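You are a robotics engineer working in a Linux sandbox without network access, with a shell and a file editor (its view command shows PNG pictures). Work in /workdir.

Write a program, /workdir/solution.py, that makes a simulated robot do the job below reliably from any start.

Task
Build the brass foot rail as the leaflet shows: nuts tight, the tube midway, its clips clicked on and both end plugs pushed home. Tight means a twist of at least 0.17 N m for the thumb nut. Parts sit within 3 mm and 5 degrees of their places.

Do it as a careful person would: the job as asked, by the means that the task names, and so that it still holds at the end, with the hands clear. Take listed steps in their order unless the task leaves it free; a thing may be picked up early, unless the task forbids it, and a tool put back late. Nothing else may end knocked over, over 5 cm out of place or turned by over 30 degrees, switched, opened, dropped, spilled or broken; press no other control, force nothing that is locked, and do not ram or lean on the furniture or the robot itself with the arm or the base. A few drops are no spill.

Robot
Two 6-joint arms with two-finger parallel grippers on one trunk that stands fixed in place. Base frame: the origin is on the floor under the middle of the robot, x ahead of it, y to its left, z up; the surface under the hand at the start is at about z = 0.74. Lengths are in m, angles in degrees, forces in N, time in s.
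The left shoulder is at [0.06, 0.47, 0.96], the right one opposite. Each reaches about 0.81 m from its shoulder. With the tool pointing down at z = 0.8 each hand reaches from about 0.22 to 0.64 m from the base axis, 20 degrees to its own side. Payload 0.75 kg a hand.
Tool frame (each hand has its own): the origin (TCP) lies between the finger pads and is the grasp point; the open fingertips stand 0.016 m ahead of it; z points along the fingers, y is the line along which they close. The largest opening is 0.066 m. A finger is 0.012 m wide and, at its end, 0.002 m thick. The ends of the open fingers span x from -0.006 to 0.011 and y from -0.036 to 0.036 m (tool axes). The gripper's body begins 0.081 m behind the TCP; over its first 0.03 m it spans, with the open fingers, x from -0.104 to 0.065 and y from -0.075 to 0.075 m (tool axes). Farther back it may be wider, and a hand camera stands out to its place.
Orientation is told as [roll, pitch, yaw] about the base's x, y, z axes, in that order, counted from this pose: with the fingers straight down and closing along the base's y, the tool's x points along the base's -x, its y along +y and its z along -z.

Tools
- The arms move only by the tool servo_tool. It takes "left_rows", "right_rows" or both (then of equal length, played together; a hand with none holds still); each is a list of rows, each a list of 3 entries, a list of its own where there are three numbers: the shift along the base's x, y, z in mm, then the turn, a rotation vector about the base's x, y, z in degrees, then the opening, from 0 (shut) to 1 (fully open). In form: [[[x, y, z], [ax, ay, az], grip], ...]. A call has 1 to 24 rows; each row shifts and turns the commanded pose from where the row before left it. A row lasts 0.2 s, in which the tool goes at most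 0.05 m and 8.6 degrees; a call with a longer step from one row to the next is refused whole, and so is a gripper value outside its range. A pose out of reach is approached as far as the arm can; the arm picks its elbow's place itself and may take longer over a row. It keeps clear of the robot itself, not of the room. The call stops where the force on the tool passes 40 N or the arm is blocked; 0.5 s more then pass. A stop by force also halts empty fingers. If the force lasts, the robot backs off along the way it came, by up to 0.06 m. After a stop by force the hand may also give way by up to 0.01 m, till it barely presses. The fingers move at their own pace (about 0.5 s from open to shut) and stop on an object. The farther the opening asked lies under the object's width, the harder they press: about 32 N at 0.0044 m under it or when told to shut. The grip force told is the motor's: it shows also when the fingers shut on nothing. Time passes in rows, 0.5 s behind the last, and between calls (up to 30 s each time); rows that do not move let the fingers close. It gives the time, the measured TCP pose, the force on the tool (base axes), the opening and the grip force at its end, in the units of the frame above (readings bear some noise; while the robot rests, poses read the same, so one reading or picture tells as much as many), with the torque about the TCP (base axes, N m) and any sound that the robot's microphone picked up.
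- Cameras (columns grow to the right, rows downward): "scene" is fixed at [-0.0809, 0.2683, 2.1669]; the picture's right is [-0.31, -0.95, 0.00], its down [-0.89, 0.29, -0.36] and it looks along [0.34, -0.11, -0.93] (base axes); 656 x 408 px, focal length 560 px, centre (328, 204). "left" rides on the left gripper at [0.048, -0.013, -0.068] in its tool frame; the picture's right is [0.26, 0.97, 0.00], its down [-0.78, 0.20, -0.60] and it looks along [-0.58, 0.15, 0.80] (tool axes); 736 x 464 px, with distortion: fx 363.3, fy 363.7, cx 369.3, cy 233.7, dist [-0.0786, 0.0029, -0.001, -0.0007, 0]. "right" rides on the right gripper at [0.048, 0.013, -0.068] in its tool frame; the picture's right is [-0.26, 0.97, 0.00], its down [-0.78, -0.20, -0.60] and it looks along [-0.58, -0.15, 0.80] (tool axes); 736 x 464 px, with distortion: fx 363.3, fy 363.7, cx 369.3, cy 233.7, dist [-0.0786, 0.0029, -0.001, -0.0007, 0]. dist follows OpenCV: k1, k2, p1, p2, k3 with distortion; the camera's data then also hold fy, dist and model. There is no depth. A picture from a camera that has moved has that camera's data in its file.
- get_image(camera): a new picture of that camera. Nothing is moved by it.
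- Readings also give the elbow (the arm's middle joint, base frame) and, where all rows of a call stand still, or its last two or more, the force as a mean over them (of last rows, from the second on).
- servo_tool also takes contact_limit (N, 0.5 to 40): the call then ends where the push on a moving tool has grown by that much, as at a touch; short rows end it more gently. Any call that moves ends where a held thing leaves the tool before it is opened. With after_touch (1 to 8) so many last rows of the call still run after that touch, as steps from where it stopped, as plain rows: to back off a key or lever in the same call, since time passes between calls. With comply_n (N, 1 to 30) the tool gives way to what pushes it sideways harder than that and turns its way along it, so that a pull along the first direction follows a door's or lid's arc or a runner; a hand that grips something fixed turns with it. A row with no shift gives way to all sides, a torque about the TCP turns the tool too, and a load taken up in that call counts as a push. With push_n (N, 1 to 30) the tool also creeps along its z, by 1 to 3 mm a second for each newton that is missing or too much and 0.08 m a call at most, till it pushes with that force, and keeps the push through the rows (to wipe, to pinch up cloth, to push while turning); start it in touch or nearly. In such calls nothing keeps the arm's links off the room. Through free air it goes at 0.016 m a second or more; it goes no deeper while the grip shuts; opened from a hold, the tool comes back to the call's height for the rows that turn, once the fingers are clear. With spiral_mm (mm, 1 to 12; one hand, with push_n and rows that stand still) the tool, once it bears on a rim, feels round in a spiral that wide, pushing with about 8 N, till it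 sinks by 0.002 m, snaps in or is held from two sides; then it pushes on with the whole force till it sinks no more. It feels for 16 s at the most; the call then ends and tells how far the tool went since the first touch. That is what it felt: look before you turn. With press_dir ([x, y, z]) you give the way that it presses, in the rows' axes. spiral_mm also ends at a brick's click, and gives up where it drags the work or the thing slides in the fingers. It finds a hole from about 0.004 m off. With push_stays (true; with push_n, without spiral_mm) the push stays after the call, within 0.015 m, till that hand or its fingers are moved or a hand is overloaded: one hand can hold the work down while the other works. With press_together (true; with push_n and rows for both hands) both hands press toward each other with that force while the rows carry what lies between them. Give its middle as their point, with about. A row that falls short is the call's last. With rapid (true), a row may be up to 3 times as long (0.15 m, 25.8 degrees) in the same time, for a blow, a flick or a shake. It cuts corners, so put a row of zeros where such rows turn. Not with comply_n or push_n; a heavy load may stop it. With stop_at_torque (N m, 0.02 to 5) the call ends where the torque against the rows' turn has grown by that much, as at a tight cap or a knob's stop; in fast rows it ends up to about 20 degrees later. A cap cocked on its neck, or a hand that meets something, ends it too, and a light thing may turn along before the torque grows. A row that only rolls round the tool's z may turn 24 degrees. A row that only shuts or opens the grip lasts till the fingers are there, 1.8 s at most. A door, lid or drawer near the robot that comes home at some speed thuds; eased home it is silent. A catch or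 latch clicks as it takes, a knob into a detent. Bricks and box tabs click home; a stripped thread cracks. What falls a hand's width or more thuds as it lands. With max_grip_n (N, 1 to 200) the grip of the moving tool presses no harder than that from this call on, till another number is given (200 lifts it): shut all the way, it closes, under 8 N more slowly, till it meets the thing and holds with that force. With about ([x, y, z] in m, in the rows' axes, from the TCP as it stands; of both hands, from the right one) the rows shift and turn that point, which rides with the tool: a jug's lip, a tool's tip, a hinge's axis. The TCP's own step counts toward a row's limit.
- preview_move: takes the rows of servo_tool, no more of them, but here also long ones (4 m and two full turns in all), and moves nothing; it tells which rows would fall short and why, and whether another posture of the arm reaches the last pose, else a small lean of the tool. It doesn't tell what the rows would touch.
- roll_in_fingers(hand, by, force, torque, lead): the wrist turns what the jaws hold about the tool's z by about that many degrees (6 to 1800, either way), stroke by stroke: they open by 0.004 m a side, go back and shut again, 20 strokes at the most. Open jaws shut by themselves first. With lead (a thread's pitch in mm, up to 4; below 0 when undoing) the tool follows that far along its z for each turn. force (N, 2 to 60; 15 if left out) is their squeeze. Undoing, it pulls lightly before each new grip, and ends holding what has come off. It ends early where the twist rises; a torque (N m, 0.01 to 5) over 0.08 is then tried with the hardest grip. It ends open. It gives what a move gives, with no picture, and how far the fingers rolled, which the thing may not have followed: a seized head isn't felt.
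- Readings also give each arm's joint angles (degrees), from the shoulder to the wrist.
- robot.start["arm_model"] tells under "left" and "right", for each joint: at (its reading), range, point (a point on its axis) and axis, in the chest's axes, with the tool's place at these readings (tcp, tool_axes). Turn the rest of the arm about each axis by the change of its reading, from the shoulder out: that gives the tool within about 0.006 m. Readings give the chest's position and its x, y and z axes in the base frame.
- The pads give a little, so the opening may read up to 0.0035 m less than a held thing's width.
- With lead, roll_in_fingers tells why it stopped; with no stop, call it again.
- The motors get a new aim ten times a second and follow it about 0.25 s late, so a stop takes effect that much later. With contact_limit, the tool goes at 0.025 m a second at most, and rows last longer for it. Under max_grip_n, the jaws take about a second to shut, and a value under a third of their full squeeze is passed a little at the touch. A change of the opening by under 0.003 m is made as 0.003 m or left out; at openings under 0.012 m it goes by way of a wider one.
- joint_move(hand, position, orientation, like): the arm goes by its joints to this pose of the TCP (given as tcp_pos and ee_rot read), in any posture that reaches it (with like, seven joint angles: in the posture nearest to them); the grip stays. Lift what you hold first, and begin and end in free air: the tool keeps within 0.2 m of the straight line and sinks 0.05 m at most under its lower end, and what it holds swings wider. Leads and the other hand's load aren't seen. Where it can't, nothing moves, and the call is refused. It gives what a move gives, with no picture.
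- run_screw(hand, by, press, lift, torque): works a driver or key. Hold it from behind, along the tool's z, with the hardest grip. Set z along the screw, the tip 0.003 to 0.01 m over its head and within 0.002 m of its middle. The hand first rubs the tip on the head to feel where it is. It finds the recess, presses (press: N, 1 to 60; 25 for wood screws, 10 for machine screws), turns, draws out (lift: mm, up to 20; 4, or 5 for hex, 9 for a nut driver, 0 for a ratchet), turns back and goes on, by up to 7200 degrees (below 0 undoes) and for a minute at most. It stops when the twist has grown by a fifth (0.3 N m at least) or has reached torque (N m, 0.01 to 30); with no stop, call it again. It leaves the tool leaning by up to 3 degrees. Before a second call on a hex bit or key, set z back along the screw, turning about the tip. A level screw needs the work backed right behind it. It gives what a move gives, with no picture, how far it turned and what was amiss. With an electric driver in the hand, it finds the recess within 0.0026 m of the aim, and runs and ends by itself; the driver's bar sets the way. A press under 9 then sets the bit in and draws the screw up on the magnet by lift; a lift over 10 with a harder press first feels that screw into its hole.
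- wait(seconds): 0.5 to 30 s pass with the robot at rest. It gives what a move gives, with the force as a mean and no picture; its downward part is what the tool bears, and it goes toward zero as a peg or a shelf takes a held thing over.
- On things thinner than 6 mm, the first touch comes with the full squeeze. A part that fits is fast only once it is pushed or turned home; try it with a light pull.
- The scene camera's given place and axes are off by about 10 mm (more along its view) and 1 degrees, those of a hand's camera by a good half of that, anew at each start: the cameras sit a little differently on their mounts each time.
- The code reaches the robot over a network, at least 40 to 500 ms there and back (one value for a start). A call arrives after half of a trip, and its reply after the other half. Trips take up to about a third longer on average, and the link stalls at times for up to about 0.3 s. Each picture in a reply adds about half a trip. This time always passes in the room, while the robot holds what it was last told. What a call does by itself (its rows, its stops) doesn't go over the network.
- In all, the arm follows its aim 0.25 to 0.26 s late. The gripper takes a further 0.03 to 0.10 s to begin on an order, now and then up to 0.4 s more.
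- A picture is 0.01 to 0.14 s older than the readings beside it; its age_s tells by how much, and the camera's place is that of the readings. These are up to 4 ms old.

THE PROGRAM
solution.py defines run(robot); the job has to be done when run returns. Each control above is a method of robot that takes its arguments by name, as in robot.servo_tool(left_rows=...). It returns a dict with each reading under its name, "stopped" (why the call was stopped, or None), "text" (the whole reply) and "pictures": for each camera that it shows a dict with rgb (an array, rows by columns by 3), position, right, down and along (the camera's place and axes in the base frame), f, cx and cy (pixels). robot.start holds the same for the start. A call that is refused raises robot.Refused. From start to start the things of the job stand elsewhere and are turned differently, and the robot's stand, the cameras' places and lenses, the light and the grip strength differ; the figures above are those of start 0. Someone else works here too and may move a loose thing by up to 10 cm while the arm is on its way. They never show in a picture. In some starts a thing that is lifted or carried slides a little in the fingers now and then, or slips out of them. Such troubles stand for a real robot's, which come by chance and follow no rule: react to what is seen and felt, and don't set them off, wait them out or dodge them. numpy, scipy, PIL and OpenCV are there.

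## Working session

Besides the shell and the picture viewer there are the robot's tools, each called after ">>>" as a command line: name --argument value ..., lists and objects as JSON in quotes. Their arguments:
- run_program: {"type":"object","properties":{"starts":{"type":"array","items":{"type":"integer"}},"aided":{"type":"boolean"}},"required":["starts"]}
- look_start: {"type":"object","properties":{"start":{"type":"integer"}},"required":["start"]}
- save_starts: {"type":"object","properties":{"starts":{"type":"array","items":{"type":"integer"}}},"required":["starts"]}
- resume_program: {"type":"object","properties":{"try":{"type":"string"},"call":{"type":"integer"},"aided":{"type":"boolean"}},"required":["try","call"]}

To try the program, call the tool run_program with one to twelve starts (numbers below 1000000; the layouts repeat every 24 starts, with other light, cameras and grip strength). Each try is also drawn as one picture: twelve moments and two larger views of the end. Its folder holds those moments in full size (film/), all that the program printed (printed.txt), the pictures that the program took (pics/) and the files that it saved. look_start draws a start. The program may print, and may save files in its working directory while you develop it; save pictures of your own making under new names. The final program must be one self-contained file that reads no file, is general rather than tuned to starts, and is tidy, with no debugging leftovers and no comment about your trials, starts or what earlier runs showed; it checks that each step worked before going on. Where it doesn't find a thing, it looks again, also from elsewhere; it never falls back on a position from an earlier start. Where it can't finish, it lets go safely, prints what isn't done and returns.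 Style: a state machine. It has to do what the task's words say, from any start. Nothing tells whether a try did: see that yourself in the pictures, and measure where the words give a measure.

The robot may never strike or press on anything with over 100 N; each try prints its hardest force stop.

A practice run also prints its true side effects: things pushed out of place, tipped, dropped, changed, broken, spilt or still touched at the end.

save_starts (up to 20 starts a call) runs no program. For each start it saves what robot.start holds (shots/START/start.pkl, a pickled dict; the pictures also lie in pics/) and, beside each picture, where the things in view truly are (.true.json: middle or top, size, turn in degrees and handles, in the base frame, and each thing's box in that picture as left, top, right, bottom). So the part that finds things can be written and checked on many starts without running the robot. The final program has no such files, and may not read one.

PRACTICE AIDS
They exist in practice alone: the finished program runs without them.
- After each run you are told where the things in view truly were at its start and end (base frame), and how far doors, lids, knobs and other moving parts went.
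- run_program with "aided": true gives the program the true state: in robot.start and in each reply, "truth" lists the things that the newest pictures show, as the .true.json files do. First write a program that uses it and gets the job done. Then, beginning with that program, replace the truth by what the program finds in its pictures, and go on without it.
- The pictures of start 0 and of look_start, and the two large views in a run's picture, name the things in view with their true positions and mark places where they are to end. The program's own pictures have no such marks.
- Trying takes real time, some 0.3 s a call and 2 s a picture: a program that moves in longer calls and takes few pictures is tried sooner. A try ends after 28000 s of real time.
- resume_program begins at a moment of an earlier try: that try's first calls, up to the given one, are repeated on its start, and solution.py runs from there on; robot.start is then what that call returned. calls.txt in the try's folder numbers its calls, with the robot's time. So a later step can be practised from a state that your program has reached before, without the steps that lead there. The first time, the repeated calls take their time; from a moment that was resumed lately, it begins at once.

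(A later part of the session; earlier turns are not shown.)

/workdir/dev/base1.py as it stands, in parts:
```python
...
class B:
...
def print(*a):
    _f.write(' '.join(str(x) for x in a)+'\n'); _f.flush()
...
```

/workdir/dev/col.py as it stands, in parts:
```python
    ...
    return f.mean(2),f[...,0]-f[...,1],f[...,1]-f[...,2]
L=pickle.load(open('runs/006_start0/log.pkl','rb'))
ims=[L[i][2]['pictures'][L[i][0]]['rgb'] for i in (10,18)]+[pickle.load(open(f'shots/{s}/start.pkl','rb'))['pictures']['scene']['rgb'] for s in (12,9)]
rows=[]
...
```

View /workdir/v/a.png

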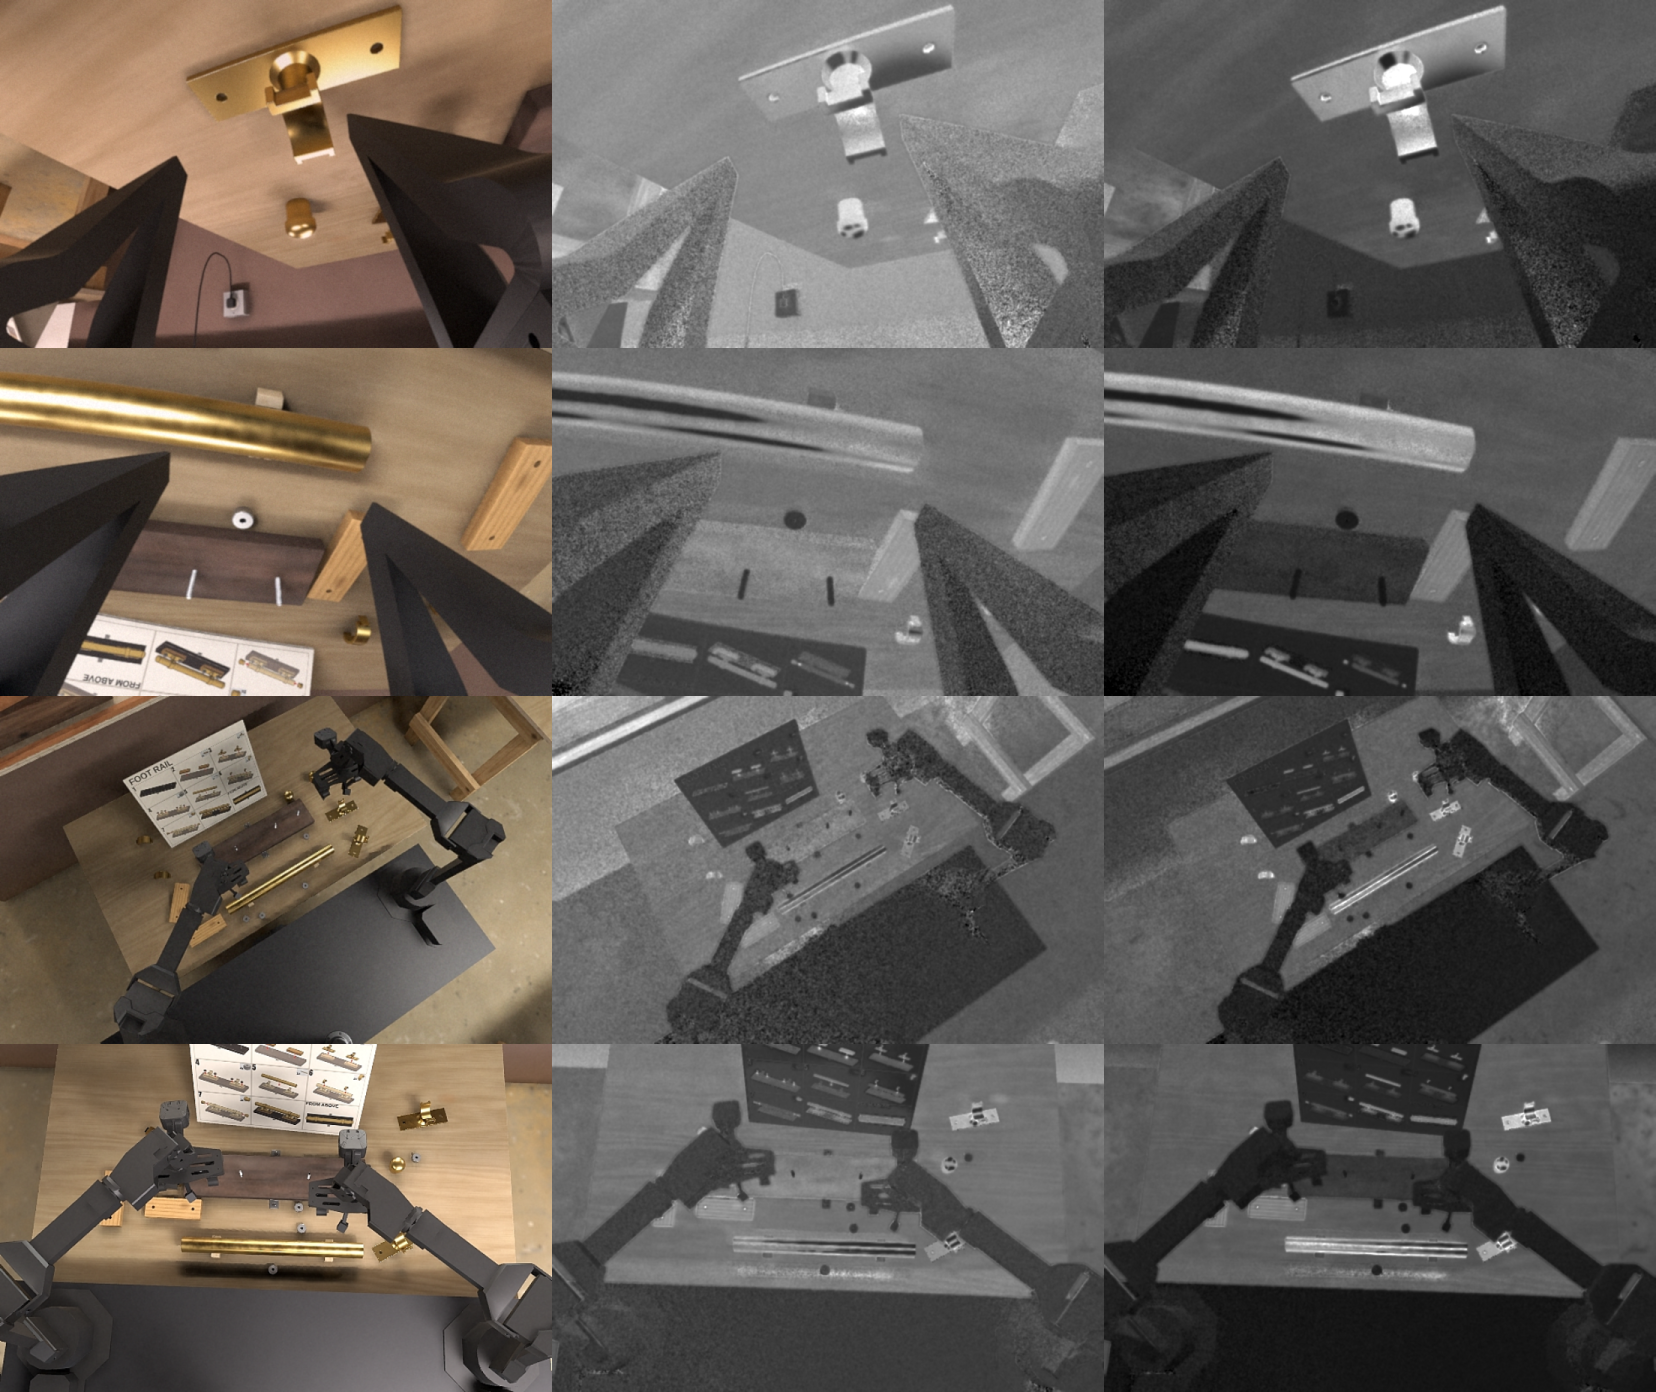

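```bash
cd /workdir; mkdir -p src; cat > src/00_head.py <<'E'
"""Builds the brass foot rail: blocks, brackets, nuts, tube, clips, plugs.

All lengths are in metres and all angles in radians unless a name says otherwise.
Poses are 4 x 4 matrices. Every part's frame has its origin in the middle of its
underside as it first stands on the table.
"""
import itertools

import cv2
import numpy as np
from scipy.spatial.transform import Rotation

MM = 1e-3
DEG = np.pi / 180
TABLE_Z = 0.74
HANDS = ("left", "right")
EX, EY, EZ = np.eye(3)
TOOL_DOWN = np.diag([-1.0, 1.0, -1.0])


# ---------------------------------------------------------------- poses

def norm(v):
    return float(np.linalg.norm(v))


def unit(v):
    return v / np.maximum(np.linalg.norm(v, axis=-1, keepdims=True), 1e-12)


def turn(vector):
    return cv2.Rodrigues(np.asarray(vector, float))[0]


def turn_of(R):
    return Rotation.from_matrix(R).as_rotvec()


def pose(p=(0, 0, 0), R=None):
    T = np.eye(4)
    T[:3, 3] = p
    if R is not None:
        T[:3, :3] = R
    return T


def flat_pose(x, y, z, yaw):
    return pose((x, y, z), turn(EZ * yaw))


def inv(T):
    return pose(-T[:3, :3].T @ T[:3, 3], T[:3, :3].T)


def carry(T, points):
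    return np.asarray(points, float) @ T[:3, :3].T + T[:3, 3]


def shifted(T, shift):
    return pose(T[:3, 3] + shift, T[:3, :3])


def gap(A, B):
    """The shift and the turn, in the outer frame, that take pose A to pose B."""
    return np.r_[B[:3, 3] - A[:3, 3], turn_of(B[:3, :3] @ A[:3, :3].T)]


def moved(T, step):
    return pose(T[:3, 3] + step[:3], turn(step[3:]) @ T[:3, :3])


def yaw_of(T):
    return float(np.arctan2(T[1, 0], T[0, 0]))


def angle_between(a, b):
    return float(np.arccos(np.clip(unit(a) @ unit(b), -1, 1)))

E
cat > src/10_shapes.py <<'E'

# ---------------------------------------------------------------- shapes

TABLE, WALNUT, OAK, BRASS, STEEL, BLACK, ANY = range(7)


def loft(sections, caps=True):
    """The outward faces of a solid swept through equally long closed outlines."""
    s = np.asarray(sections, float)
    n = s.shape[1]
    faces = [np.array([a[j], a[(j + 1) % n], b[(j + 1) % n], b[j]])
             for a, b in zip(s, s[1:]) for j in range(n)]
    if caps:
        faces += [s[0][::-1], s[-1]]
    volume = sum(np.linalg.det(f[[0, i, i + 1]]) for f in faces for i in range(1, len(f) - 1))
    return faces if volume > 0 else [f[::-1] for f in faces]


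def box(x, y, z):
    outline = [(x[0], y[0]), (x[1], y[0]), (x[1], y[1]), (x[0], y[1])]
    return loft([[(a, b, c) for a, b in outline] for c in z])


def lathe(profile, at=(0, 0, 0), axis="z", span=(0, 360), sides=32):
    """A closed (radius, height) profile swept round an axis."""
    r, h = np.asarray(profile, float).T
    order = [0, 1, 2] if axis == "z" else [2, 0, 1]
    sections = [np.c_[r * np.cos(a), r * np.sin(a), h][:, order] + at
                for a in np.linspace(span[0] * DEG, span[1] * DEG, sides + 1)]
    return loft(sections, caps=span[1] - span[0] < 360)


def ring(inner, outer, low, high, **where):
    return lathe([(inner, low), (outer, low), (outer, high), (inner, high)], **where)


def hole(radius, x, z):
    return ring(0, radius, z - 0.02, z + 0.02, at=(x, 0, 0), sides=20), ANY


class Shape:
    """A mesh, given in millimetres, with sample points along all its edges."""

    def __init__(self, pieces, step=1.0):
        triangles, stuff, samples = [], [], []
        for faces, material in pieces:
            edges = {}
            for face in faces:
                area = np.cross(face, np.roll(face, -1, 0)).sum(0)
                if norm(area) < 1e-6:
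                    continue
                for i in range(1, len(face) - 1):
                    if norm(np.cross(face[i] - face[0], face[i + 1] - face[0])) > 1e-6:
                        triangles.append(face[[0, i, i + 1]])
                        stuff.append(material)
                for a, b in zip(face, np.roll(face, -1, 0)):
                    key = tuple(sorted([tuple(a.round(4)), tuple(b.round(4))]))
                    edges.setdefault(key, []).append(unit(area))
            for (a, b), normals in edges.items():
                a, b = np.array(a), np.array(b)
                if len(normals) != 2 or norm(b - a) < 0.3 or normals[0] @ normals[1] > 0.9999:
                    continue
                count = max(1, round(norm(b - a) / step))
                samples += [np.r_[(a + (b - a) * (i + 0.5) / count) * MM, unit(b - a),
                                  normals[0], normals[1], material] for i in range(count)]
        self.triangles = np.array(triangles) * MM
        self.stuff = np.array(stuff)
        samples = np.array(samples)
        self.points, self.tangents, self.side_a, self.side_b = np.split(samples[:, :12], 4, 1)
        self.point_stuff = samples[:, 12].astype(int)
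        self.sharp = (self.side_a * self.side_b).sum(1) < 0.75
        self.corners = np.unique(self.triangles.reshape(-1, 3).round(6), axis=0)
        self.low, self.high = self.corners.min(0), self.corners.max(0)
        self.middle = (self.low + self.high) / 2
        self.radius = norm(self.high - self.low) / 2

    def cast(self, origin, rays):
        """Distance to the first face along each unit ray, and that face's material."""
        depth, stuff = np.full(len(rays), np.inf), np.full(len(rays), ANY)
        to_middle = self.middle - origin
        near = np.flatnonzero(to_middle @ to_middle - (rays @ to_middle) ** 2 < self.radius ** 2)
        a, b, c = np.moveaxis(self.triangles - origin, 1, 0)
        normal = np.cross(b - a, c - a)
        front = np.flatnonzero((normal * a).sum(1) < 0)
        if len(near) and len(front):
            a, b, c, normal = a[front], b[front], c[front], normal[front]
            d = rays[near]
            i, j = np.nonzero((d @ np.cross(a, b).T <= 0) & (d @ np.cross(b, c).T <= 0)
                              & (d @ np.cross(c, a).T <= 0))
            t = (normal[j] * a[j]).sum(1) / (normal[j] * d[i]).sum(1)
            order = np.argsort(-t)
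            depth[near[i[order]]] = t[order]
            stuff[near[i[order]]] = self.stuff[front[j[order]]]
        return depth, stuff

E
cat > src/12_kit.py <<'E'

def make_shapes(D):
    both = (-1, 1)
    studs = [s * D['pair'] + t * D['pitch'] for s in both for t in both]
    top = D['bt'] + D['sh']
    board = [(box((-D['bl'], D['bl']), (-D['bw'], D['bw']), (0, D['bt'])), WALNUT)]
    board += [(lathe([(0, D['bt']), (D['sr'], D['bt']), (D['sr'], top - D['sc']), (D['sr'] - D['sc'], top), (0, top)],
                     at=(x, 0, 0), sides=16), STEEL) for x in studs]
    board += [(box((-D['cw'], D['cw']), (s * D['bw'], s * D['cl']), (0, D['ct'])), STEEL) for s in both]
    block = [(box((-D['kl'], D['kl']), (-D['kw'], D['kw']), (0, D['kt'])), OAK)]
    block += [hole(D['kh'], s * D['kp'], D['kt']) for s in both]
    bracket = [(box((-64, 64), (-D['pw'], D['pw']), (0, D['pt'])), BRASS),
               (lathe([(0, D['pt']), (D['fr'], D['pt']), (D['nr'], D['fh']), (D['nr'], D['ah'] - D['ro'] + 1), (0, D['ah'] - D['ro'] + 1)], sides=24), BRASS),
               (ring(D['ri'], D['ro'], -D['aw'], D['aw'], at=(0, 0, D['ah']), axis="x", span=(180, 360), sides=16), BRASS)]
    bracket += [(box((s * D['gi'], s * D['aw']), (t * (D['ro'] - 1), t * D['go']), (D['gl'], D['ah'])), BRASS) for s in both for t in both]
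    bracket += [hole(D['ph'], s * D['pp'], D['pt']) for s in both]
    clip = [(ring(D['cri'], D['cro'], -D['caw'], D['caw'], at=(0, 0, D['cz']), axis="x", span=(0, 180), sides=16), BRASS)]
    clip += [(box((-D['tw'], D['tw']), (s * D['ti'], s * D['to']), (0, D['th'])), BRASS) for s in both]
    dome = [(D['hr'] * np.cos(a), D['dz'] + (D['ht'] - D['dz']) * np.sin(a)) for a in np.linspace(0, np.pi / 2, 7)]
    plug = [(lathe([(0, 0), (D['gr'] - D['gc'], 0), (D['gr'], D['gc2']), (D['gr'], D['gz']), (D['hr'], D['gz'])] + dome), BRASS)]
    nut = [(ring(0, D['ur'], 0, D['ut'], sides=24), STEEL), hole(D['uh'], 0, D['ut'])]
    tube = [(ring(D['tri'], 19, -220, 220, at=(0, 0, 19), axis="x", sides=48), BRASS)]
    return {"board": Shape(board, 1.5), "block": Shape(block), "bracket": Shape(bracket), "clip": Shape(clip),
            "plug": Shape(plug), "nut": Shape(nut), "tube": Shape(tube, 3)}


DIMS = dict(pair=130, pitch=50, bt=18, sh=34, bl=220, bw=55, sr=3, sc=1, cw=10, cl=77, ct=2,
            kl=70, kw=25, kt=19, kh=3.75, kp=50, pw=20, pt=3, fr=16, nr=10, fh=9, ah=52, ro=24, ri=19.3, aw=12, gi=9, go=28, gl=40, ph=3.75, pp=50,
            cri=19.3, cro=24, caw=12, cz=10, tw=8, ti=24.5, to=28, th=18,
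            hr=19, dz=33, ht=45, gr=16, gc=1, gc2=2, gz=22, ur=10.8, ut=12, uh=3, tri=16.5)
E
cat > src/20_picture.py <<'E'

# ---------------------------------------------------------------- pictures

def step_up(x, low, high):
    return np.clip((x - low) / (high - low), 0, 1)


class Picture:
    """One camera picture, its lens and, per pixel, how well each material fits."""

    def __init__(self, data, camera):
        self.camera = camera
        self.rgb = data["rgb"].astype(np.float32)
        self.height, self.width = self.rgb.shape[:2]
        self.focal = np.array([data["f"], data.get("fy", data["f"])], float)
        self.centre = np.array([data["cx"], data["cy"]], float) - PIXEL_SHIFT
        self.dist = np.asarray(data.get("dist", np.zeros(5)), float)
        self.material = None

    def project(self, points):
        """Pixels of points in the camera's frame; far outside for points out of view."""
        z = np.maximum(points[:, 2], 1e-4)
        x, y = points[:, 0] / z, points[:, 1] / z
        k1, k2, p1, p2, k3 = self.dist
        r2 = np.minimum(x * x + y * y, 2.5)
        gain = 1 + r2 * (k1 + r2 * (k2 + r2 * k3))
        return np.c_[x * gain + 2 * p1 * x * y + p2 * (r2 + 2 * x * x),
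                     y * gain + 2 * p2 * x * y + p1 * (r2 + 2 * y * y)] * self.focal + self.centre

    def rays(self, pixels):
        flat = (np.asarray(pixels, float).reshape(-1, 1, 2) - self.centre) / self.focal
        flat = cv2.undistortPoints(flat, np.eye(3), self.dist)[:, 0]
        return unit(np.c_[flat, np.ones(len(flat))])

    def inside(self, pixels, margin=0):
        return ((pixels >= margin) & (pixels <= np.array([self.width, self.height]) - 1 - margin)).all(-1)

    def sort_colours(self, on_table):
        """Tells the materials by their hue against that of the table, seen at these pixels."""
        smooth = cv2.GaussianBlur(self.rgb, (0, 0), 0.9)
        level = np.log(smooth + 6)
        light, red, yellow = level.mean(2), level[..., 0] - level[..., 1], level[..., 1] - level[..., 2]
        u, v = on_table.astype(int).T
        seen = np.c_[light[v, u], red[v, u], yellow[v, u]]
        wood = (seen[:, 0] > 3.9) & (seen[:, 2] > 0.1) & (seen[:, 2] < 0.5)
        usual = np.median(seen[wood], 0) if wood.sum() > 20 else np.array([4.8, 0.19, 0.28])
        light, red, yellow = light - usual[0], red - usual[1], yellow - usual[2]
        glare = step_up(smooth[..., 0], 225, 245) * step_up(-red, 0.0, 0.05)
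        grey = step_up(-red, 0.06, 0.12) * step_up(-yellow, 0.1, 0.18)
        table = step_up(-np.hypot(red, yellow), -0.15, -0.08)
        walnut = step_up(-yellow, 0.07, 0.15) * step_up(-light, 0.0, 0.3) * step_up(red, -0.14, -0.06)
        oak = step_up(yellow, 0.05, 0.12) * step_up(-yellow, -0.5, -0.35) * step_up(red, 0.0, 0.06)
        brass = np.maximum(step_up(yellow, 0.08, 0.18), glare)
        steel = grey * step_up(light, -1.1, -0.7)
        black = step_up(-light, 0.2, 0.6) * step_up(-yellow, 0.03, 0.12)
        self.material = np.stack([table, walnut, oak, brass, steel, black, np.ones_like(light)]).astype(np.float32)
        self.hues = light, red, yellow

    def share(self, stuff, pixels):
        """How well each pixel fits the material given for it."""
        u = np.clip(pixels[..., 0] + 0.5, 0, self.width - 1).astype(int)
        v = np.clip(pixels[..., 1] + 0.5, 0, self.height - 1).astype(int)
        return self.material[stuff, v, u]

    def edges_across(self, outline, reach):
        """The best few colour edges along each outline normal: offsets and their merits."""
        offsets = np.arange(-reach - 1.5, reach + 1.6, 0.5)
        normal = outline.normal[:, None]
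        line = outline.pixels[:, None] + offsets[None, :, None] * normal
        along = normal[..., ::-1] * [1, -1]
        colour = sum(cv2.remap(self.rgb, (line + k * along).astype(np.float32), None, cv2.INTER_LINEAR,
                               borderMode=cv2.BORDER_REPLICATE) for k in (-1.5, -0.5, 0.5, 1.5)) / 4
        change = colour[:, 4:] - colour[:, :-4]
        grey = change.mean(2)
        strength = np.sqrt(grey ** 2 + 2 * ((change - grey[..., None]) ** 2).sum(2))
        before, middle, after = strength[:, :-2], strength[:, 1:-1], strength[:, 2:]
        line, level = line[:, 3:-3], colour[:, 3:-3].mean(2)
        merit = np.tanh(np.maximum(middle - 2.5, 0) / (6 + 0.08 * level))
        merit *= (middle >= before) & (middle > after) & self.inside(line, 2)
        merit *= 0.25 + 0.75 * self.share(outline.inner[:, None], line - 2.2 * normal)
        merit *= 0.25 + 0.75 * self.share(outline.outer[:, None], line + 2.2 * normal)
        exact = offsets[3:-3] + 0.25 * (after - before) / np.maximum(2 * middle - before - after, 1e-6)
        best = np.argsort(-merit, 1)[:, :6]
        return np.take_along_axis(exact, best, 1), np.take_along_axis(merit, best, 1)


PIXEL_SHIFT = 0.5
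E
cat > src/30_model.py <<'E'

# ---------------------------------------------------------------- the estimate of where everything is

class Frame:
    """A pose, relative to its parent, whose error is a part of the model's state."""

    def __init__(self, model, size=6, shape=None):
        self.model, self.shape = model, shape
        self.index = model.grow(size)
        self.basis = np.eye(6, size)
        self.parent, self.base = None, np.eye(4)

    def put(self, base, spread, parent=None):
        """Starts the estimate anew; spread is in mm and degrees, in the parent's axes."""
        self.base, self.parent = base, parent
        self.model.x[self.index] = 0
        self.model.P[self.index] = 0
        self.model.P[:, self.index] = 0
        self.loosen(spread)

    def loosen(self, spread):
        i = self.index[:6]
        self.model.P[i, i] += (np.asarray(spread, float) * np.repeat([MM, DEG], 3)) ** 2

    @property
    def local(self):
        return moved(self.base, self.basis @ self.model.x[self.index])

    @property
    def T(self):
        return self.local if self.parent is None else self.parent.T @ self.local

    @property
    def p(self):
        return self.T[:3, 3]

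    def slopes(self, points, directions):
        """How far points riding on this frame go along the directions, per unit of state."""
        J = np.zeros((len(points), len(self.model.x)))
        frame = self
        while frame is not None:
            R = np.eye(3) if frame.parent is None else frame.parent.T[:3, :3]
            J[:, frame.index] += np.c_[directions @ R, np.cross(points - frame.p, directions) @ R] @ frame.basis
            frame = frame.parent
        return J


class Outline:
    """The edge points of one body that a picture should show."""

    def __init__(self, picture, body, others, spacing):
        shape, T = body.shape, body.T
        self.picture, self.body = picture, body
        to_camera = inv(picture.camera.T) @ T
        eye = inv(to_camera)[:3, 3]
        view = unit(eye - shape.points)
        a, b = (shape.side_a * view).sum(1), (shape.side_b * view).sum(1)
        rim = (a > 0) != (b > 0)
        k = np.flatnonzero(rim | (shape.sharp & (np.minimum(a, b) > 0.08)))
        local = carry(to_camera, shape.points[k])
        pixels = picture.project(local)
        keep = picture.inside(pixels, 4) & (local[:, 2] > 0.02)
        k, local, pixels = k[keep], local[keep], pixels[keep]
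        outward = unit(shape.side_a[k] + shape.side_b[k])
        ahead = picture.project(local + shape.tangents[k] @ to_camera[:3, :3].T * 1e-4) - pixels
        normal = unit(ahead[:, ::-1] * [1, -1])
        aside = picture.project(local + outward @ to_camera[:3, :3].T * 1e-4) - pixels
        normal *= np.where((normal * aside).sum(1) < 0, -1, 1)[:, None]
        cell = np.c_[pixels // spacing, np.arctan2(normal[:, 1], normal[:, 0]) // 0.8, rim[k]]
        first = np.unique(cell, axis=0, return_index=True)[1]
        first = first[np.linalg.norm(ahead[first], axis=1) * local[first, 2] > 0.25e-4 * picture.focal[0]]
        k, self.pixels, self.normal = k[first], pixels[first], normal[first]
        self.points, self.rim = shape.points[k], rim[k]
        self.inner, self.outer = shape.point_stuff[k], np.full(len(k), ANY)
        self.count_in_frame = len(k)
        if len(k):
            self.drop_hidden(carry(T, self.points + outward[first] * 2e-4), others)
        self.weight = np.where(self.rim, 1.0, 0.5)

    def drop_hidden(self, probes, others):
        picture = self.picture
        camera = picture.camera.T
        eye = camera[:3, 3]
        far = np.linalg.norm(probes - eye, axis=1)
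        rays = np.r_[unit(probes - eye), picture.rays(self.pixels + 3 * self.normal) @ camera[:3, :3].T,
                     picture.rays(self.pixels - 2 * self.normal) @ camera[:3, :3].T]
        depth, stuff = (part.reshape(3, -1) for part in cast(others, eye, rays))
        keep = (depth[0] > far - 1e-4) & (depth[1:] > far - 0.02).all(0)
        self.outer = np.where(self.rim | (depth[1] < far + 0.01), stuff[1], ANY)
        self.inner = np.where(depth[2] < far + 0.01, stuff[2], ANY)
        for name in ("points", "pixels", "normal", "rim", "inner", "outer"):
            setattr(self, name, getattr(self, name)[keep])

    def now(self):
        """The pixels at the present estimate."""
        return self.picture.project(carry(inv(self.picture.camera.T) @ self.body.T, self.points))

    def slopes(self, normal):
        camera = self.picture.camera
        T = camera.T
        points = carry(self.body.T, self.points)
        local = carry(inv(T), points)
        pixels = self.picture.project(local)
        gradient = np.stack([((self.picture.project(local + e * 1e-5) - pixels) * normal).sum(1)
                             for e in np.eye(3)], 1) @ T[:3, :3].T * 1e5
        return self.body.slopes(points, gradient) - camera.slopes(points, gradient)


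def cast(bodies, eye, rays):
    """Distance to and material of what each ray meets first: a body or the table's plane."""
    depth = np.where(rays[:, 2] < -1e-3, (TABLE_Z - 3e-4 - eye[2]) / np.minimum(rays[:, 2], -1e-3), 9.0)
    stuff = np.where(on_table(eye + rays * depth[:, None]), TABLE, ANY)
    for body in bodies:
        T = body.T
        d, s = body.shape.cast(carry(inv(T), eye), rays @ T[:3, :3])
        stuff = np.where(d < depth, s, stuff)
        depth = np.minimum(d, depth)
    return depth, stuff


def on_table(points):
    return (points[..., 0] > 0.2) & (points[..., 0] < 0.82) & (np.abs(points[..., 1]) < 0.63)


class Model:
    """A Kalman filter over the poses of hands, cameras and parts, updated by picture edges."""

    def __init__(self):
        self.x, self.P = np.zeros(0), np.zeros((0, 0))

    def grow(self, size):
        self.x, self.P = np.pad(self.x, (0, size)), np.pad(self.P, (0, size))
        return np.arange(len(self.x) - size, len(self.x))

    def solve(self, start, J, residual, weight):
        """One Gauss-Newton step from the present state, with the prior at start."""
        A = (J * weight[:, None]).T @ J
        b = J.T @ (weight * (residual + J @ (self.x - start)))
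        self.x = start + np.linalg.solve(np.eye(len(b)) + self.P @ A, self.P @ b)
        return A

    def slide(self, outline, start):
        """Moves the estimate to where a shifted, turned and scaled outline suits the colours best."""
        k = np.flatnonzero(outline.inner != outline.outer)
        if len(k) < 12:
            return None
        J = [outline.slopes(np.tile(e, (len(outline.points), 1))) for e in np.eye(2)]
        middle = outline.pixels.mean(0)
        arm = outline.pixels - middle
        size = np.sqrt((arm ** 2).sum(1).mean())
        modes = [(1 + 0 * arm[:, 0], 0 * arm[:, 0]), (0 * arm[:, 0], 1 + 0 * arm[:, 0]),
                 (-arm[:, 1] / size, arm[:, 0] / size), (arm[:, 0] / size, arm[:, 1] / size)]
        rows = np.array([(a @ J[0] + b @ J[1]) / len(arm) for a, b in modes])
        sigma = np.sqrt(np.einsum("ij,jk,ik->i", rows, self.P, rows))
        if sigma.max() < 2:
            return None
        k = k[np.linspace(0, len(k) - 1, min(len(k), 120)).astype(int)]
        field = np.array(modes).transpose(0, 2, 1)
        best, reach = np.zeros(4), np.minimum(3 * sigma, [90, 90, 0.3 * size, 0.2 * size])
        picture = outline.picture
        for pace in (min(max(reach[:2].max() / 12, 2), max(size / 6, 2)), 1.5):
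            grid = np.array(list(itertools.product(
                *[np.arange(-int(r / pace), int(r / pace) + 1) * pace for r in np.minimum(reach, pace * np.array([30, 30, 3, 2]))])))
            grid += best
            pixels = outline.pixels[k] + np.tensordot(grid, field[:, k], 1)
            off = max(2.2, 0.7 * pace) * outline.normal[k]
            fit = np.zeros(pixels.shape[:2], np.float32)
            for own, other, at in ((outline.inner[k], outline.outer[k], pixels - off),
                                   (outline.outer[k], outline.inner[k], pixels + off)):
                fit += picture.share(own, at) * (own != ANY) - 0.5 * picture.share(other, at) * (other != ANY)
            score = (fit * picture.inside(pixels)).mean(1) - 0.01 * ((grid / np.maximum(sigma, 1)) ** 2).sum(1)
            best, reach = grid[score.argmax()], np.minimum(reach, pace)
        aim = outline.pixels + np.tensordot(best, field, 1)
        return outline, aim

    def follow(self, start, aims):
        for _ in range(3):
            J, residual, weight = [], [], []
            for outline, aim in aims:
                for axis, e in enumerate(np.eye(2)):
                    J.append(outline.slopes(np.tile(e, (len(aim), 1))))
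                    residual.append((aim - outline.now())[:, axis])
                    weight.append(np.full(len(aim), 1.0 / len(aim)))
            self.solve(start, np.vstack(J), np.concatenate(residual), np.concatenate(weight))

    def fit(self, views, bodies, search=True):
        """Updates the state by the edges of (picture, body) pairs; gives each pair's share of edges found."""
        start = self.x.copy()
        aims = []
        for picture, body in views if search else ():
            aim = self.slide(Outline(picture, body, bodies, 5), start)
            if aim:
                aims.append(aim)
                self.follow(start, aims)
        A, found = 0, []
        for reach, sigmas in ((12, (5, 4, 3, 2.5)), (6, (2.5, 2, 1.5, 1.2)), (3.5, (1.0, 0.8, 0.7, 0.7))):
            outlines = [Outline(picture, body, bodies, 4) for picture, body in views]
            used = [o for o in outlines if len(o.points) >= 6]
            if not used:
                return [0.0] * len(views)
            for o in used:
                o.offsets, o.merits = o.picture.edges_across(o, reach)
                o.J = o.slopes(o.normal)
            for sigma in sigmas:
                residual, weight = [], []
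                for o in used:
                    miss = o.offsets - ((o.now() - o.pixels) * o.normal).sum(1)[:, None]
                    like = o.merits ** 2 * np.exp(-0.5 * (miss / sigma) ** 2)
                    total = like.sum(1)
                    residual.append((like * miss).sum(1) / (total + 1e-9))
                    trust = total / (total + 0.15) * o.weight
                    weight.append(trust / max(sigma, 1.0) ** 2 * min(1.0, 100 / o.weight.sum()))
                    o.found, o.trust, o.miss = float(trust.sum() / o.weight.sum()), trust, residual[-1]
                A = self.solve(start, np.vstack([o.J for o in used]), np.concatenate(residual), np.concatenate(weight))
            found = [o.found if o in used else 0.0 for o in outlines]
        P = np.linalg.solve(np.eye(len(self.x)) + self.P @ A, self.P)
        self.P = (P + P.T) / 2
        self.outlines = used
        return found

E
cat > dev/lib.py <<'E'
import glob,pickle,sys,time
for _f in sorted(glob.glob('/workdir/src/*.py')): exec(compile(open(_f).read(),_f,'exec'))
np.set_printoptions(suppress=True,linewidth=200,precision=2)
def campose(d): return pose(d['position'],Rotation.from_matrix(np.c_[d['right'],d['down'],d['along']]).as_matrix())
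def draw(pic,outlines,sc=2,crop=None,rot=True):
    im=cv2.resize(pic.rgb[:,:,::-1].astype(np.uint8),None,fx=sc,fy=sc,interpolation=cv2.INTER_CUBIC)
    P=[]
    for o in outlines:
        if o.picture is not pic: continue
        px=o.now(); P.append(px)
        tr=getattr(o,'trust',o.weight)/o.weight
        for p,t in zip(px,tr):
            c=(0,255,0) if t>.5 else (0,0,255)
            cv2.circle(im,tuple(np.round(((p+.5)*sc-.5)*16).astype(int)),int(16*(.6 if sc<3 else 1)),c,-1,cv2.LINE_AA,4)
    if crop and P:
        P=np.vstack(P); c=((P.min(0)+P.max(0))/2*sc).astype(int)
        x=int(np.clip(c[0]-crop[0]//2,0,im.shape[1]-crop[0])); y=int(np.clip(c[1]-crop[1]//2,0,im.shape[0]-crop[1]))
        im=im[y:y+crop[1],x:x+crop[0]]
    return cv2.rotate(im,cv2.ROTATE_180) if rot else im
def grid(ims,cols,f='/workdir/v/a.png'):
    ims=list(ims)
    while len(ims)%cols: ims.append(np.zeros_like(ims[0]))
    cv2.imwrite(f,np.vstack([np.hstack(ims[i:i+cols]) for i in range(0,len(ims),cols)]))
def colours(pic):
    g=np.stack(np.meshgrid(np.arange(4,pic.width,12),np.arange(4,pic.height,12)),-1).reshape(-1,2)
    T=pic.camera.T; d,s=cast([],T[:3,3],pic.rays(g)@T[:3,:3].T); pic.sort_colours(g[s==TABLE])
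KIND={'oak block':'block','rail bracket':'bracket','brass tube':'tube','end plug':'plug','thumb nut':'nut','saddle clip':'clip'}
def truepose(t):
    k=KIND[t['name']]
    return flat_pose(t['centre'][0],t['centre'][1],t['foot_top_z'][0],t['yaw']*DEG+(np.pi/2 if k=='tube' else 0))
E
cat > dev/t1.py <<'E'
exec(open('/workdir/dev/lib.py').read())
import json
t0=time.time(); S=make_shapes(DIMS); print(time.time()-t0)
L=pickle.load(open('runs/006_start0/log.pkl','rb'))
TR=json.load(open('shots/0/pics/000_scene.true.json'))['things']
def near(x,y): return min(TR,key=lambda t:np.hypot(t['centre'][0]-x,t['centre'][1]-y))
jobs=[(0,(.361,.494)),(1,(.361,.494)),(2,(.549,.537)),(3,(.549,.537)),(4,(.549,.537)),(5,(.434,.203)),(9,(.354,-.321)),(10,(.354,-.321)),(11,(.354,-.321)),(12,(.545,-.39)),(13,(.545,-.39)),(14,(.33,.07))]
ims=[]
for i,xy in jobs:
    c,tag,r=L[i]; d=r['pictures'][c]; M=Model(); cam=Frame(M); cam.put(campose(d),[8,8,8,3,3,3])
    t=near(*xy); b=Frame(M,shape=S[KIND[t['name']]]); b.put(truepose(t),[0]*6)
    pic=Picture(d,cam); colours(pic); t0=time.time()
    f=M.fit([(pic,b)],[b]); print(i,tag,np.round(f,2),cam.model.x[:3]*1e3,cam.model.x[3:6]/DEG,round(time.time()-t0,2))
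    ims.append(draw(pic,M.outlines,sc=3 if i in(2,3,4,5,12,13) else 1.5,crop=(520,480)))
grid(ims,4)
E
python3 dev/t1.py
```

```text
0.5258755683898926
0 block top [0.72] [-1.12  1.21 -5.32] [ 2.57  1.3  -4.24] 0.25
1 block side [0.72] [ 6.76 -0.77 -3.99] [ 1.96  1.15 -4.96] 0.18
2 clip top [0.62] [-5.8   1.28 -3.13] [ 1.6  -0.55 -2.72] 0.07
3 clip a [0.52] [ 7.29 -9.51  2.1 ] [ 5.04  4.22 -4.75] 0.07
4 clip b [0.51] [ 0.48 -1.21 -4.16] [ 3.32  1.43 -3.92] 0.08
5 nut [0.78] [ 6.13  0.74 -8.83] [3.1  1.39 0.21] 0.03
9 bracket top [0.64] [ 5.84  4.38 12.37] [ 0.69  3.94 -2.67] 0.08
10 bracket a [0.58] [ 5.72 -0.5   4.52] [-0.53  2.82 -4.62] 0.12
11 bracket b [0.61] [-6.04 -3.32  8.46] [ 0.99  3.14 -2.69] 0.08
12 plug [0.53] [-15.71  -1.8   -8.24] [-0.34 -2.75 -1.26] 0.06
13 plug top [0.83] [ 2.92 -0.28 13.25] [ 2.75  4.53 -0.46] 0.05
14 tube end [0.63] [-10.24  -9.65   5.96] [-0.15  2.39 -2.5 ] 0.21
```

View /workdir/v/a.png

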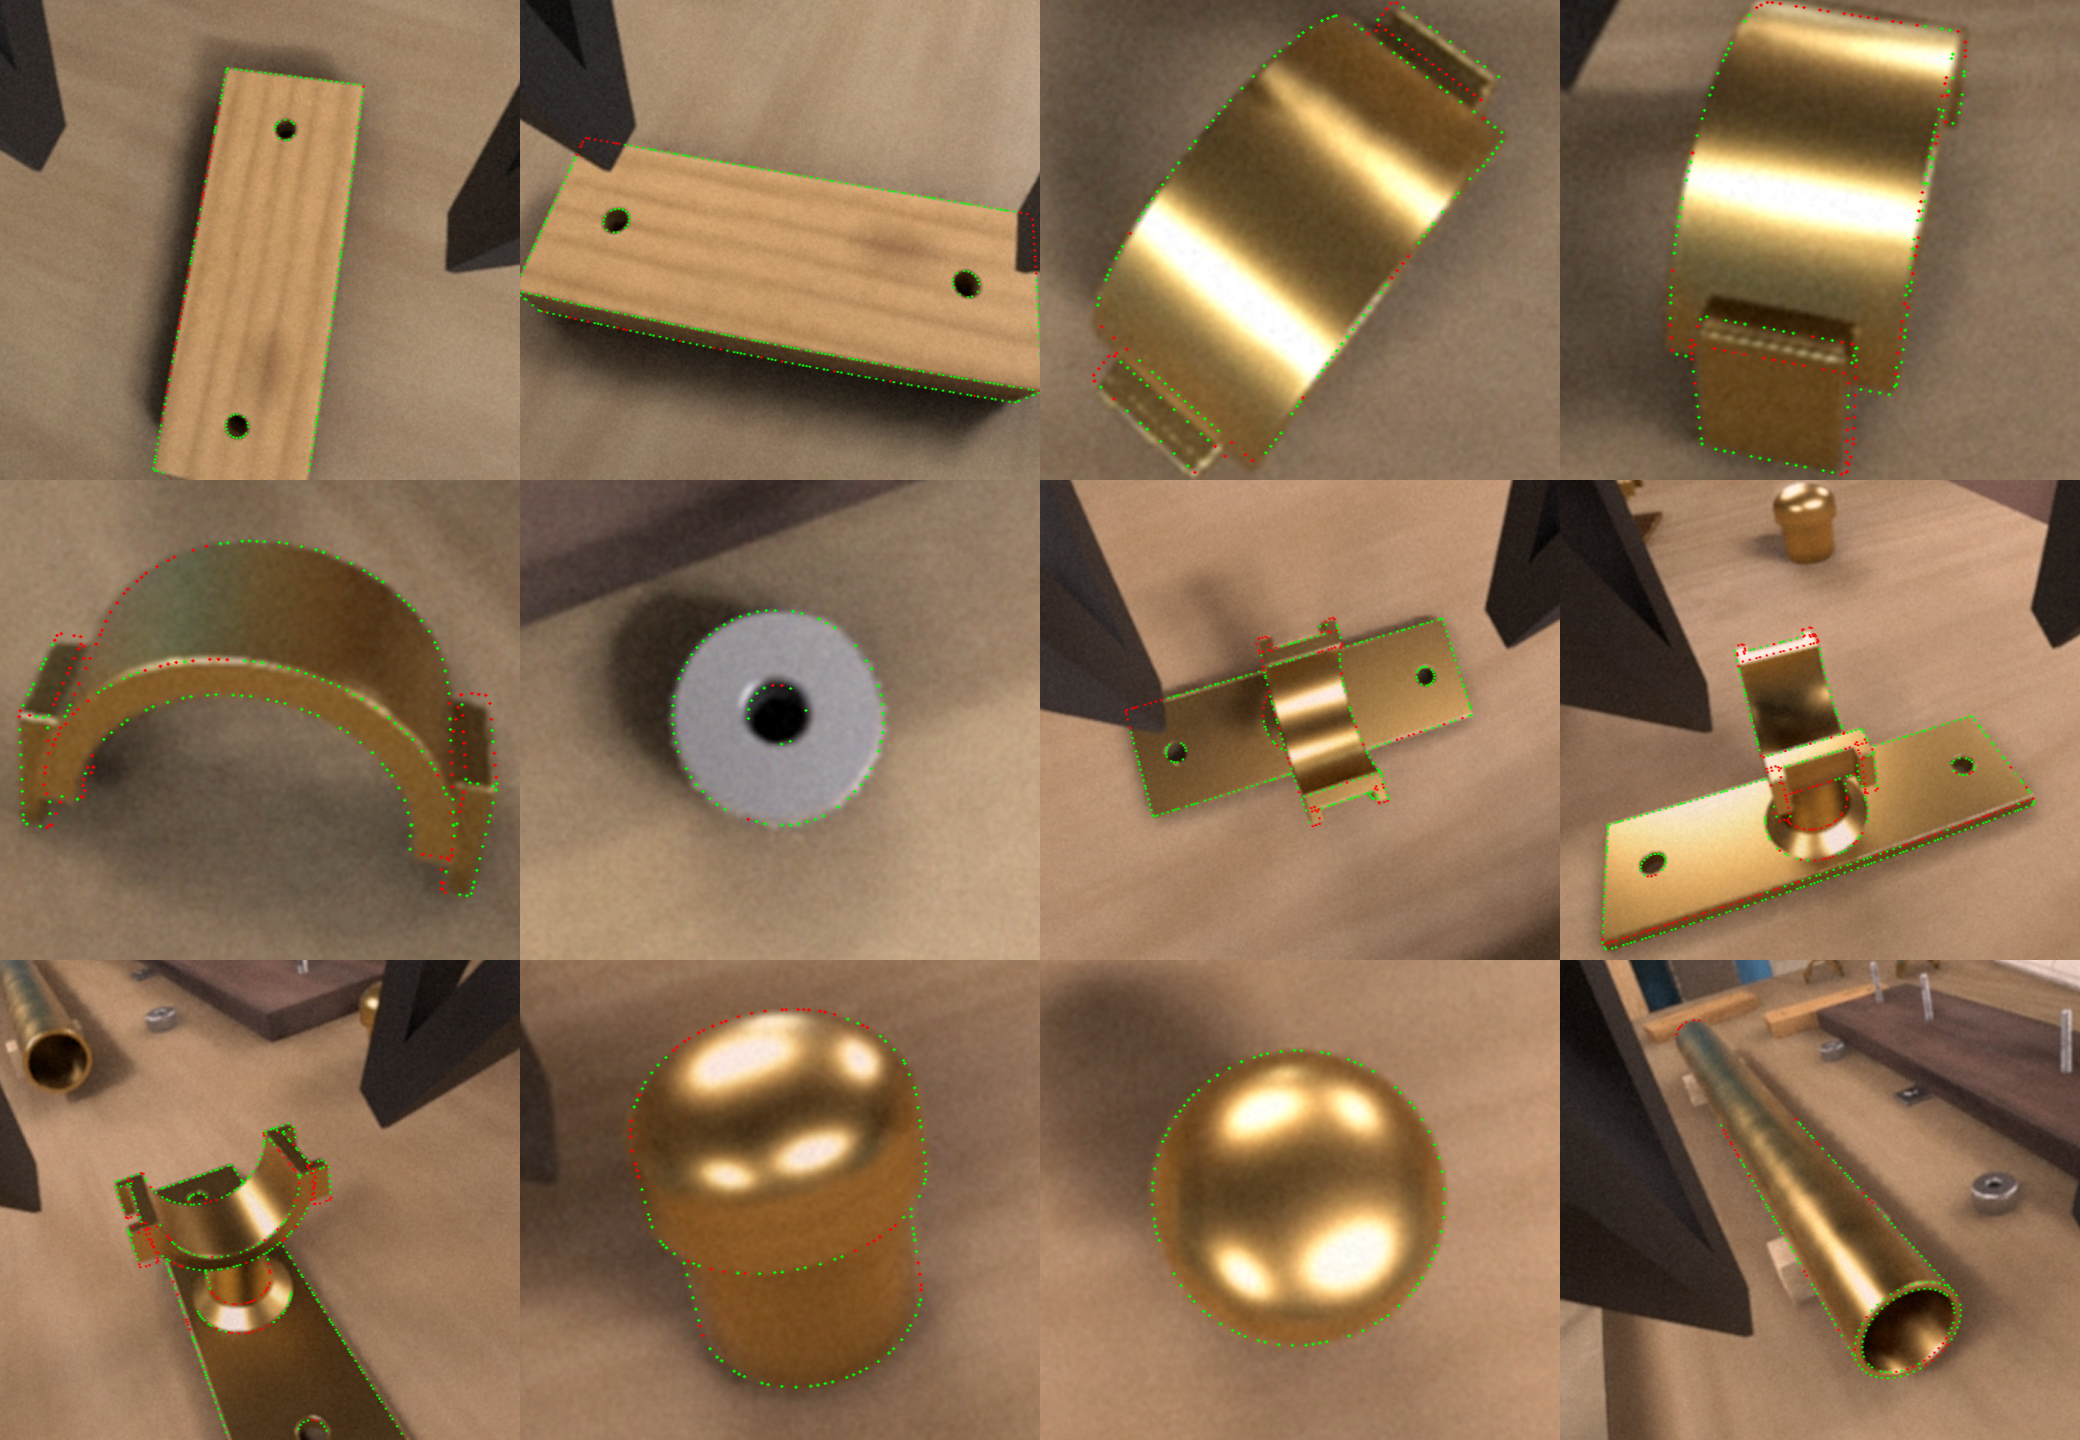

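```bash
cd /workdir; cat > dev/t2.py <<'E'
exec(open('/workdir/dev/lib.py').read())
L=pickle.load(open('runs/006_start0/log.pkl','rb'))
def toolpose(r,h): return pose(r[h+'_tcp_pos'],Rotation.from_euler('xyz',r[h+'_ee_rot'],degrees=True).as_matrix()@TOOL_DOWN)
for h in HANDS:
    A=[inv(toolpose(r,h))@campose(r['pictures'][h]) for c,t,r in L if c==h]
    print(h,np.mean([a[:3,3] for a in A],0)*1e3,np.std([a[:3,3] for a in A],0)*1e3,np.round(np.mean([turn_of(a[:3,:3]) for a in A],0)/DEG,2))
    for s in (1,2,5,9):
        r=pickle.load(open(f'shots/{s}/start.pkl','rb')); a=inv(toolpose(r,h))@campose(r['pictures'][h]); d=r['pictures'][h]
        print(s,a[:3,3]*1e3,turn_of(a[:3,:3])/DEG,d['f'],d['cx'],d['cy'],d['dist'][:2],d['rgb'].shape)
def tri(obs,h):
    # obs: list of (idx,(u,v) rotated,side)
    A=np.zeros((3,3));b=np.zeros(3)
    for i,(u,v),s in obs:
        r=L[i][2]; d=r['pictures'][h]; m=inv(toolpose(r,h))@campose(d); pic=Picture(d,None)
        ray=m[:3,:3]@pic.rays([[735-u,463-v]])[0]; o=m[:3,3]-[0,s*r[h+'_gripper_width']/2,0]
        Pm=np.eye(3)-np.outer(ray,ray); A+=Pm; b+=Pm@o
    return np.linalg.solve(A,b)*1e3
print([L[i][2]['left_gripper_width'] for i in (18,20,26)])
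print('tip+x',tri([(18,(238,258),1),(20,(318,277),1)],'left'),tri([(18,(511,325),-1),(20,(419,303),-1)],'left'))
print('tip-x',tri([(18,(255,227),1),(20,(331,246),1)],'left'),tri([(18,(511,287),-1),(20,(424,268),-1)],'left'))
ims=[]
for s in range(24):
    r=pickle.load(open(f'shots/{s}/start.pkl','rb')); im=cv2.rotate(r['pictures']['left']['rgb'][:,:,::-1],cv2.ROTATE_180); ims.append(cv2.resize(im,(368,232),interpolation=cv2.INTER_AREA))
grid(ims[:12],4)
E
python3 dev/t2.py
```

```text
left [ 47.5  -12.23 -67.36] [0.34 0.27 0.16] [-31.19 -23.92  72.44]
1 [ 48.27 -12.66 -67.4 ] [-31.18 -23.96  72.35] 363.3 369.3 233.7 [-0.08  0.  ] (464, 736, 3)
2 [ 47.82 -12.33 -67.3 ] [-31.13 -24.1   72.4 ] 363.3 369.3 233.7 [-0.08  0.  ] (464, 736, 3)
5 [ 46.91 -12.31 -66.97] [-31.06 -23.94  72.34] 363.3 369.3 233.7 [-0.08  0.  ] (464, 736, 3)
9 [ 47.13 -12.03 -67.17] [-31.14 -24.11  72.54] 363.3 369.3 233.7 [-0.08  0.  ] (464, 736, 3)
right [ 47.46  12.16 -67.3 ] [0.37 0.32 0.14] [-25.76 -33.37 100.77]
1 [ 48.23  13.1  -67.07] [-25.65 -33.37 100.71] 363.3 369.3 233.7 [-0.08  0.  ] (464, 736, 3)
2 [ 47.47  13.38 -67.19] [-25.77 -33.55 100.76] 363.3 369.3 233.7 [-0.08  0.  ] (464, 736, 3)
5 [ 46.57  12.37 -67.18] [-25.56 -33.31 100.69] 363.3 369.3 233.7 [-0.08  0.  ] (464, 736, 3)
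9 [ 46.79  12.49 -67.28] [-25.69 -33.47 100.84] 363.3 369.3 233.7 [-0.08  0.  ] (464, 736, 3)
[0.0661, 0.0236, 0.0]
tip+x [ 8.41 -1.25  9.9 ] [ 9.27 -2.52  9.24]
tip-x [-1.12 -1.56  9.46] [-0.13 -2.07  8.87]
```

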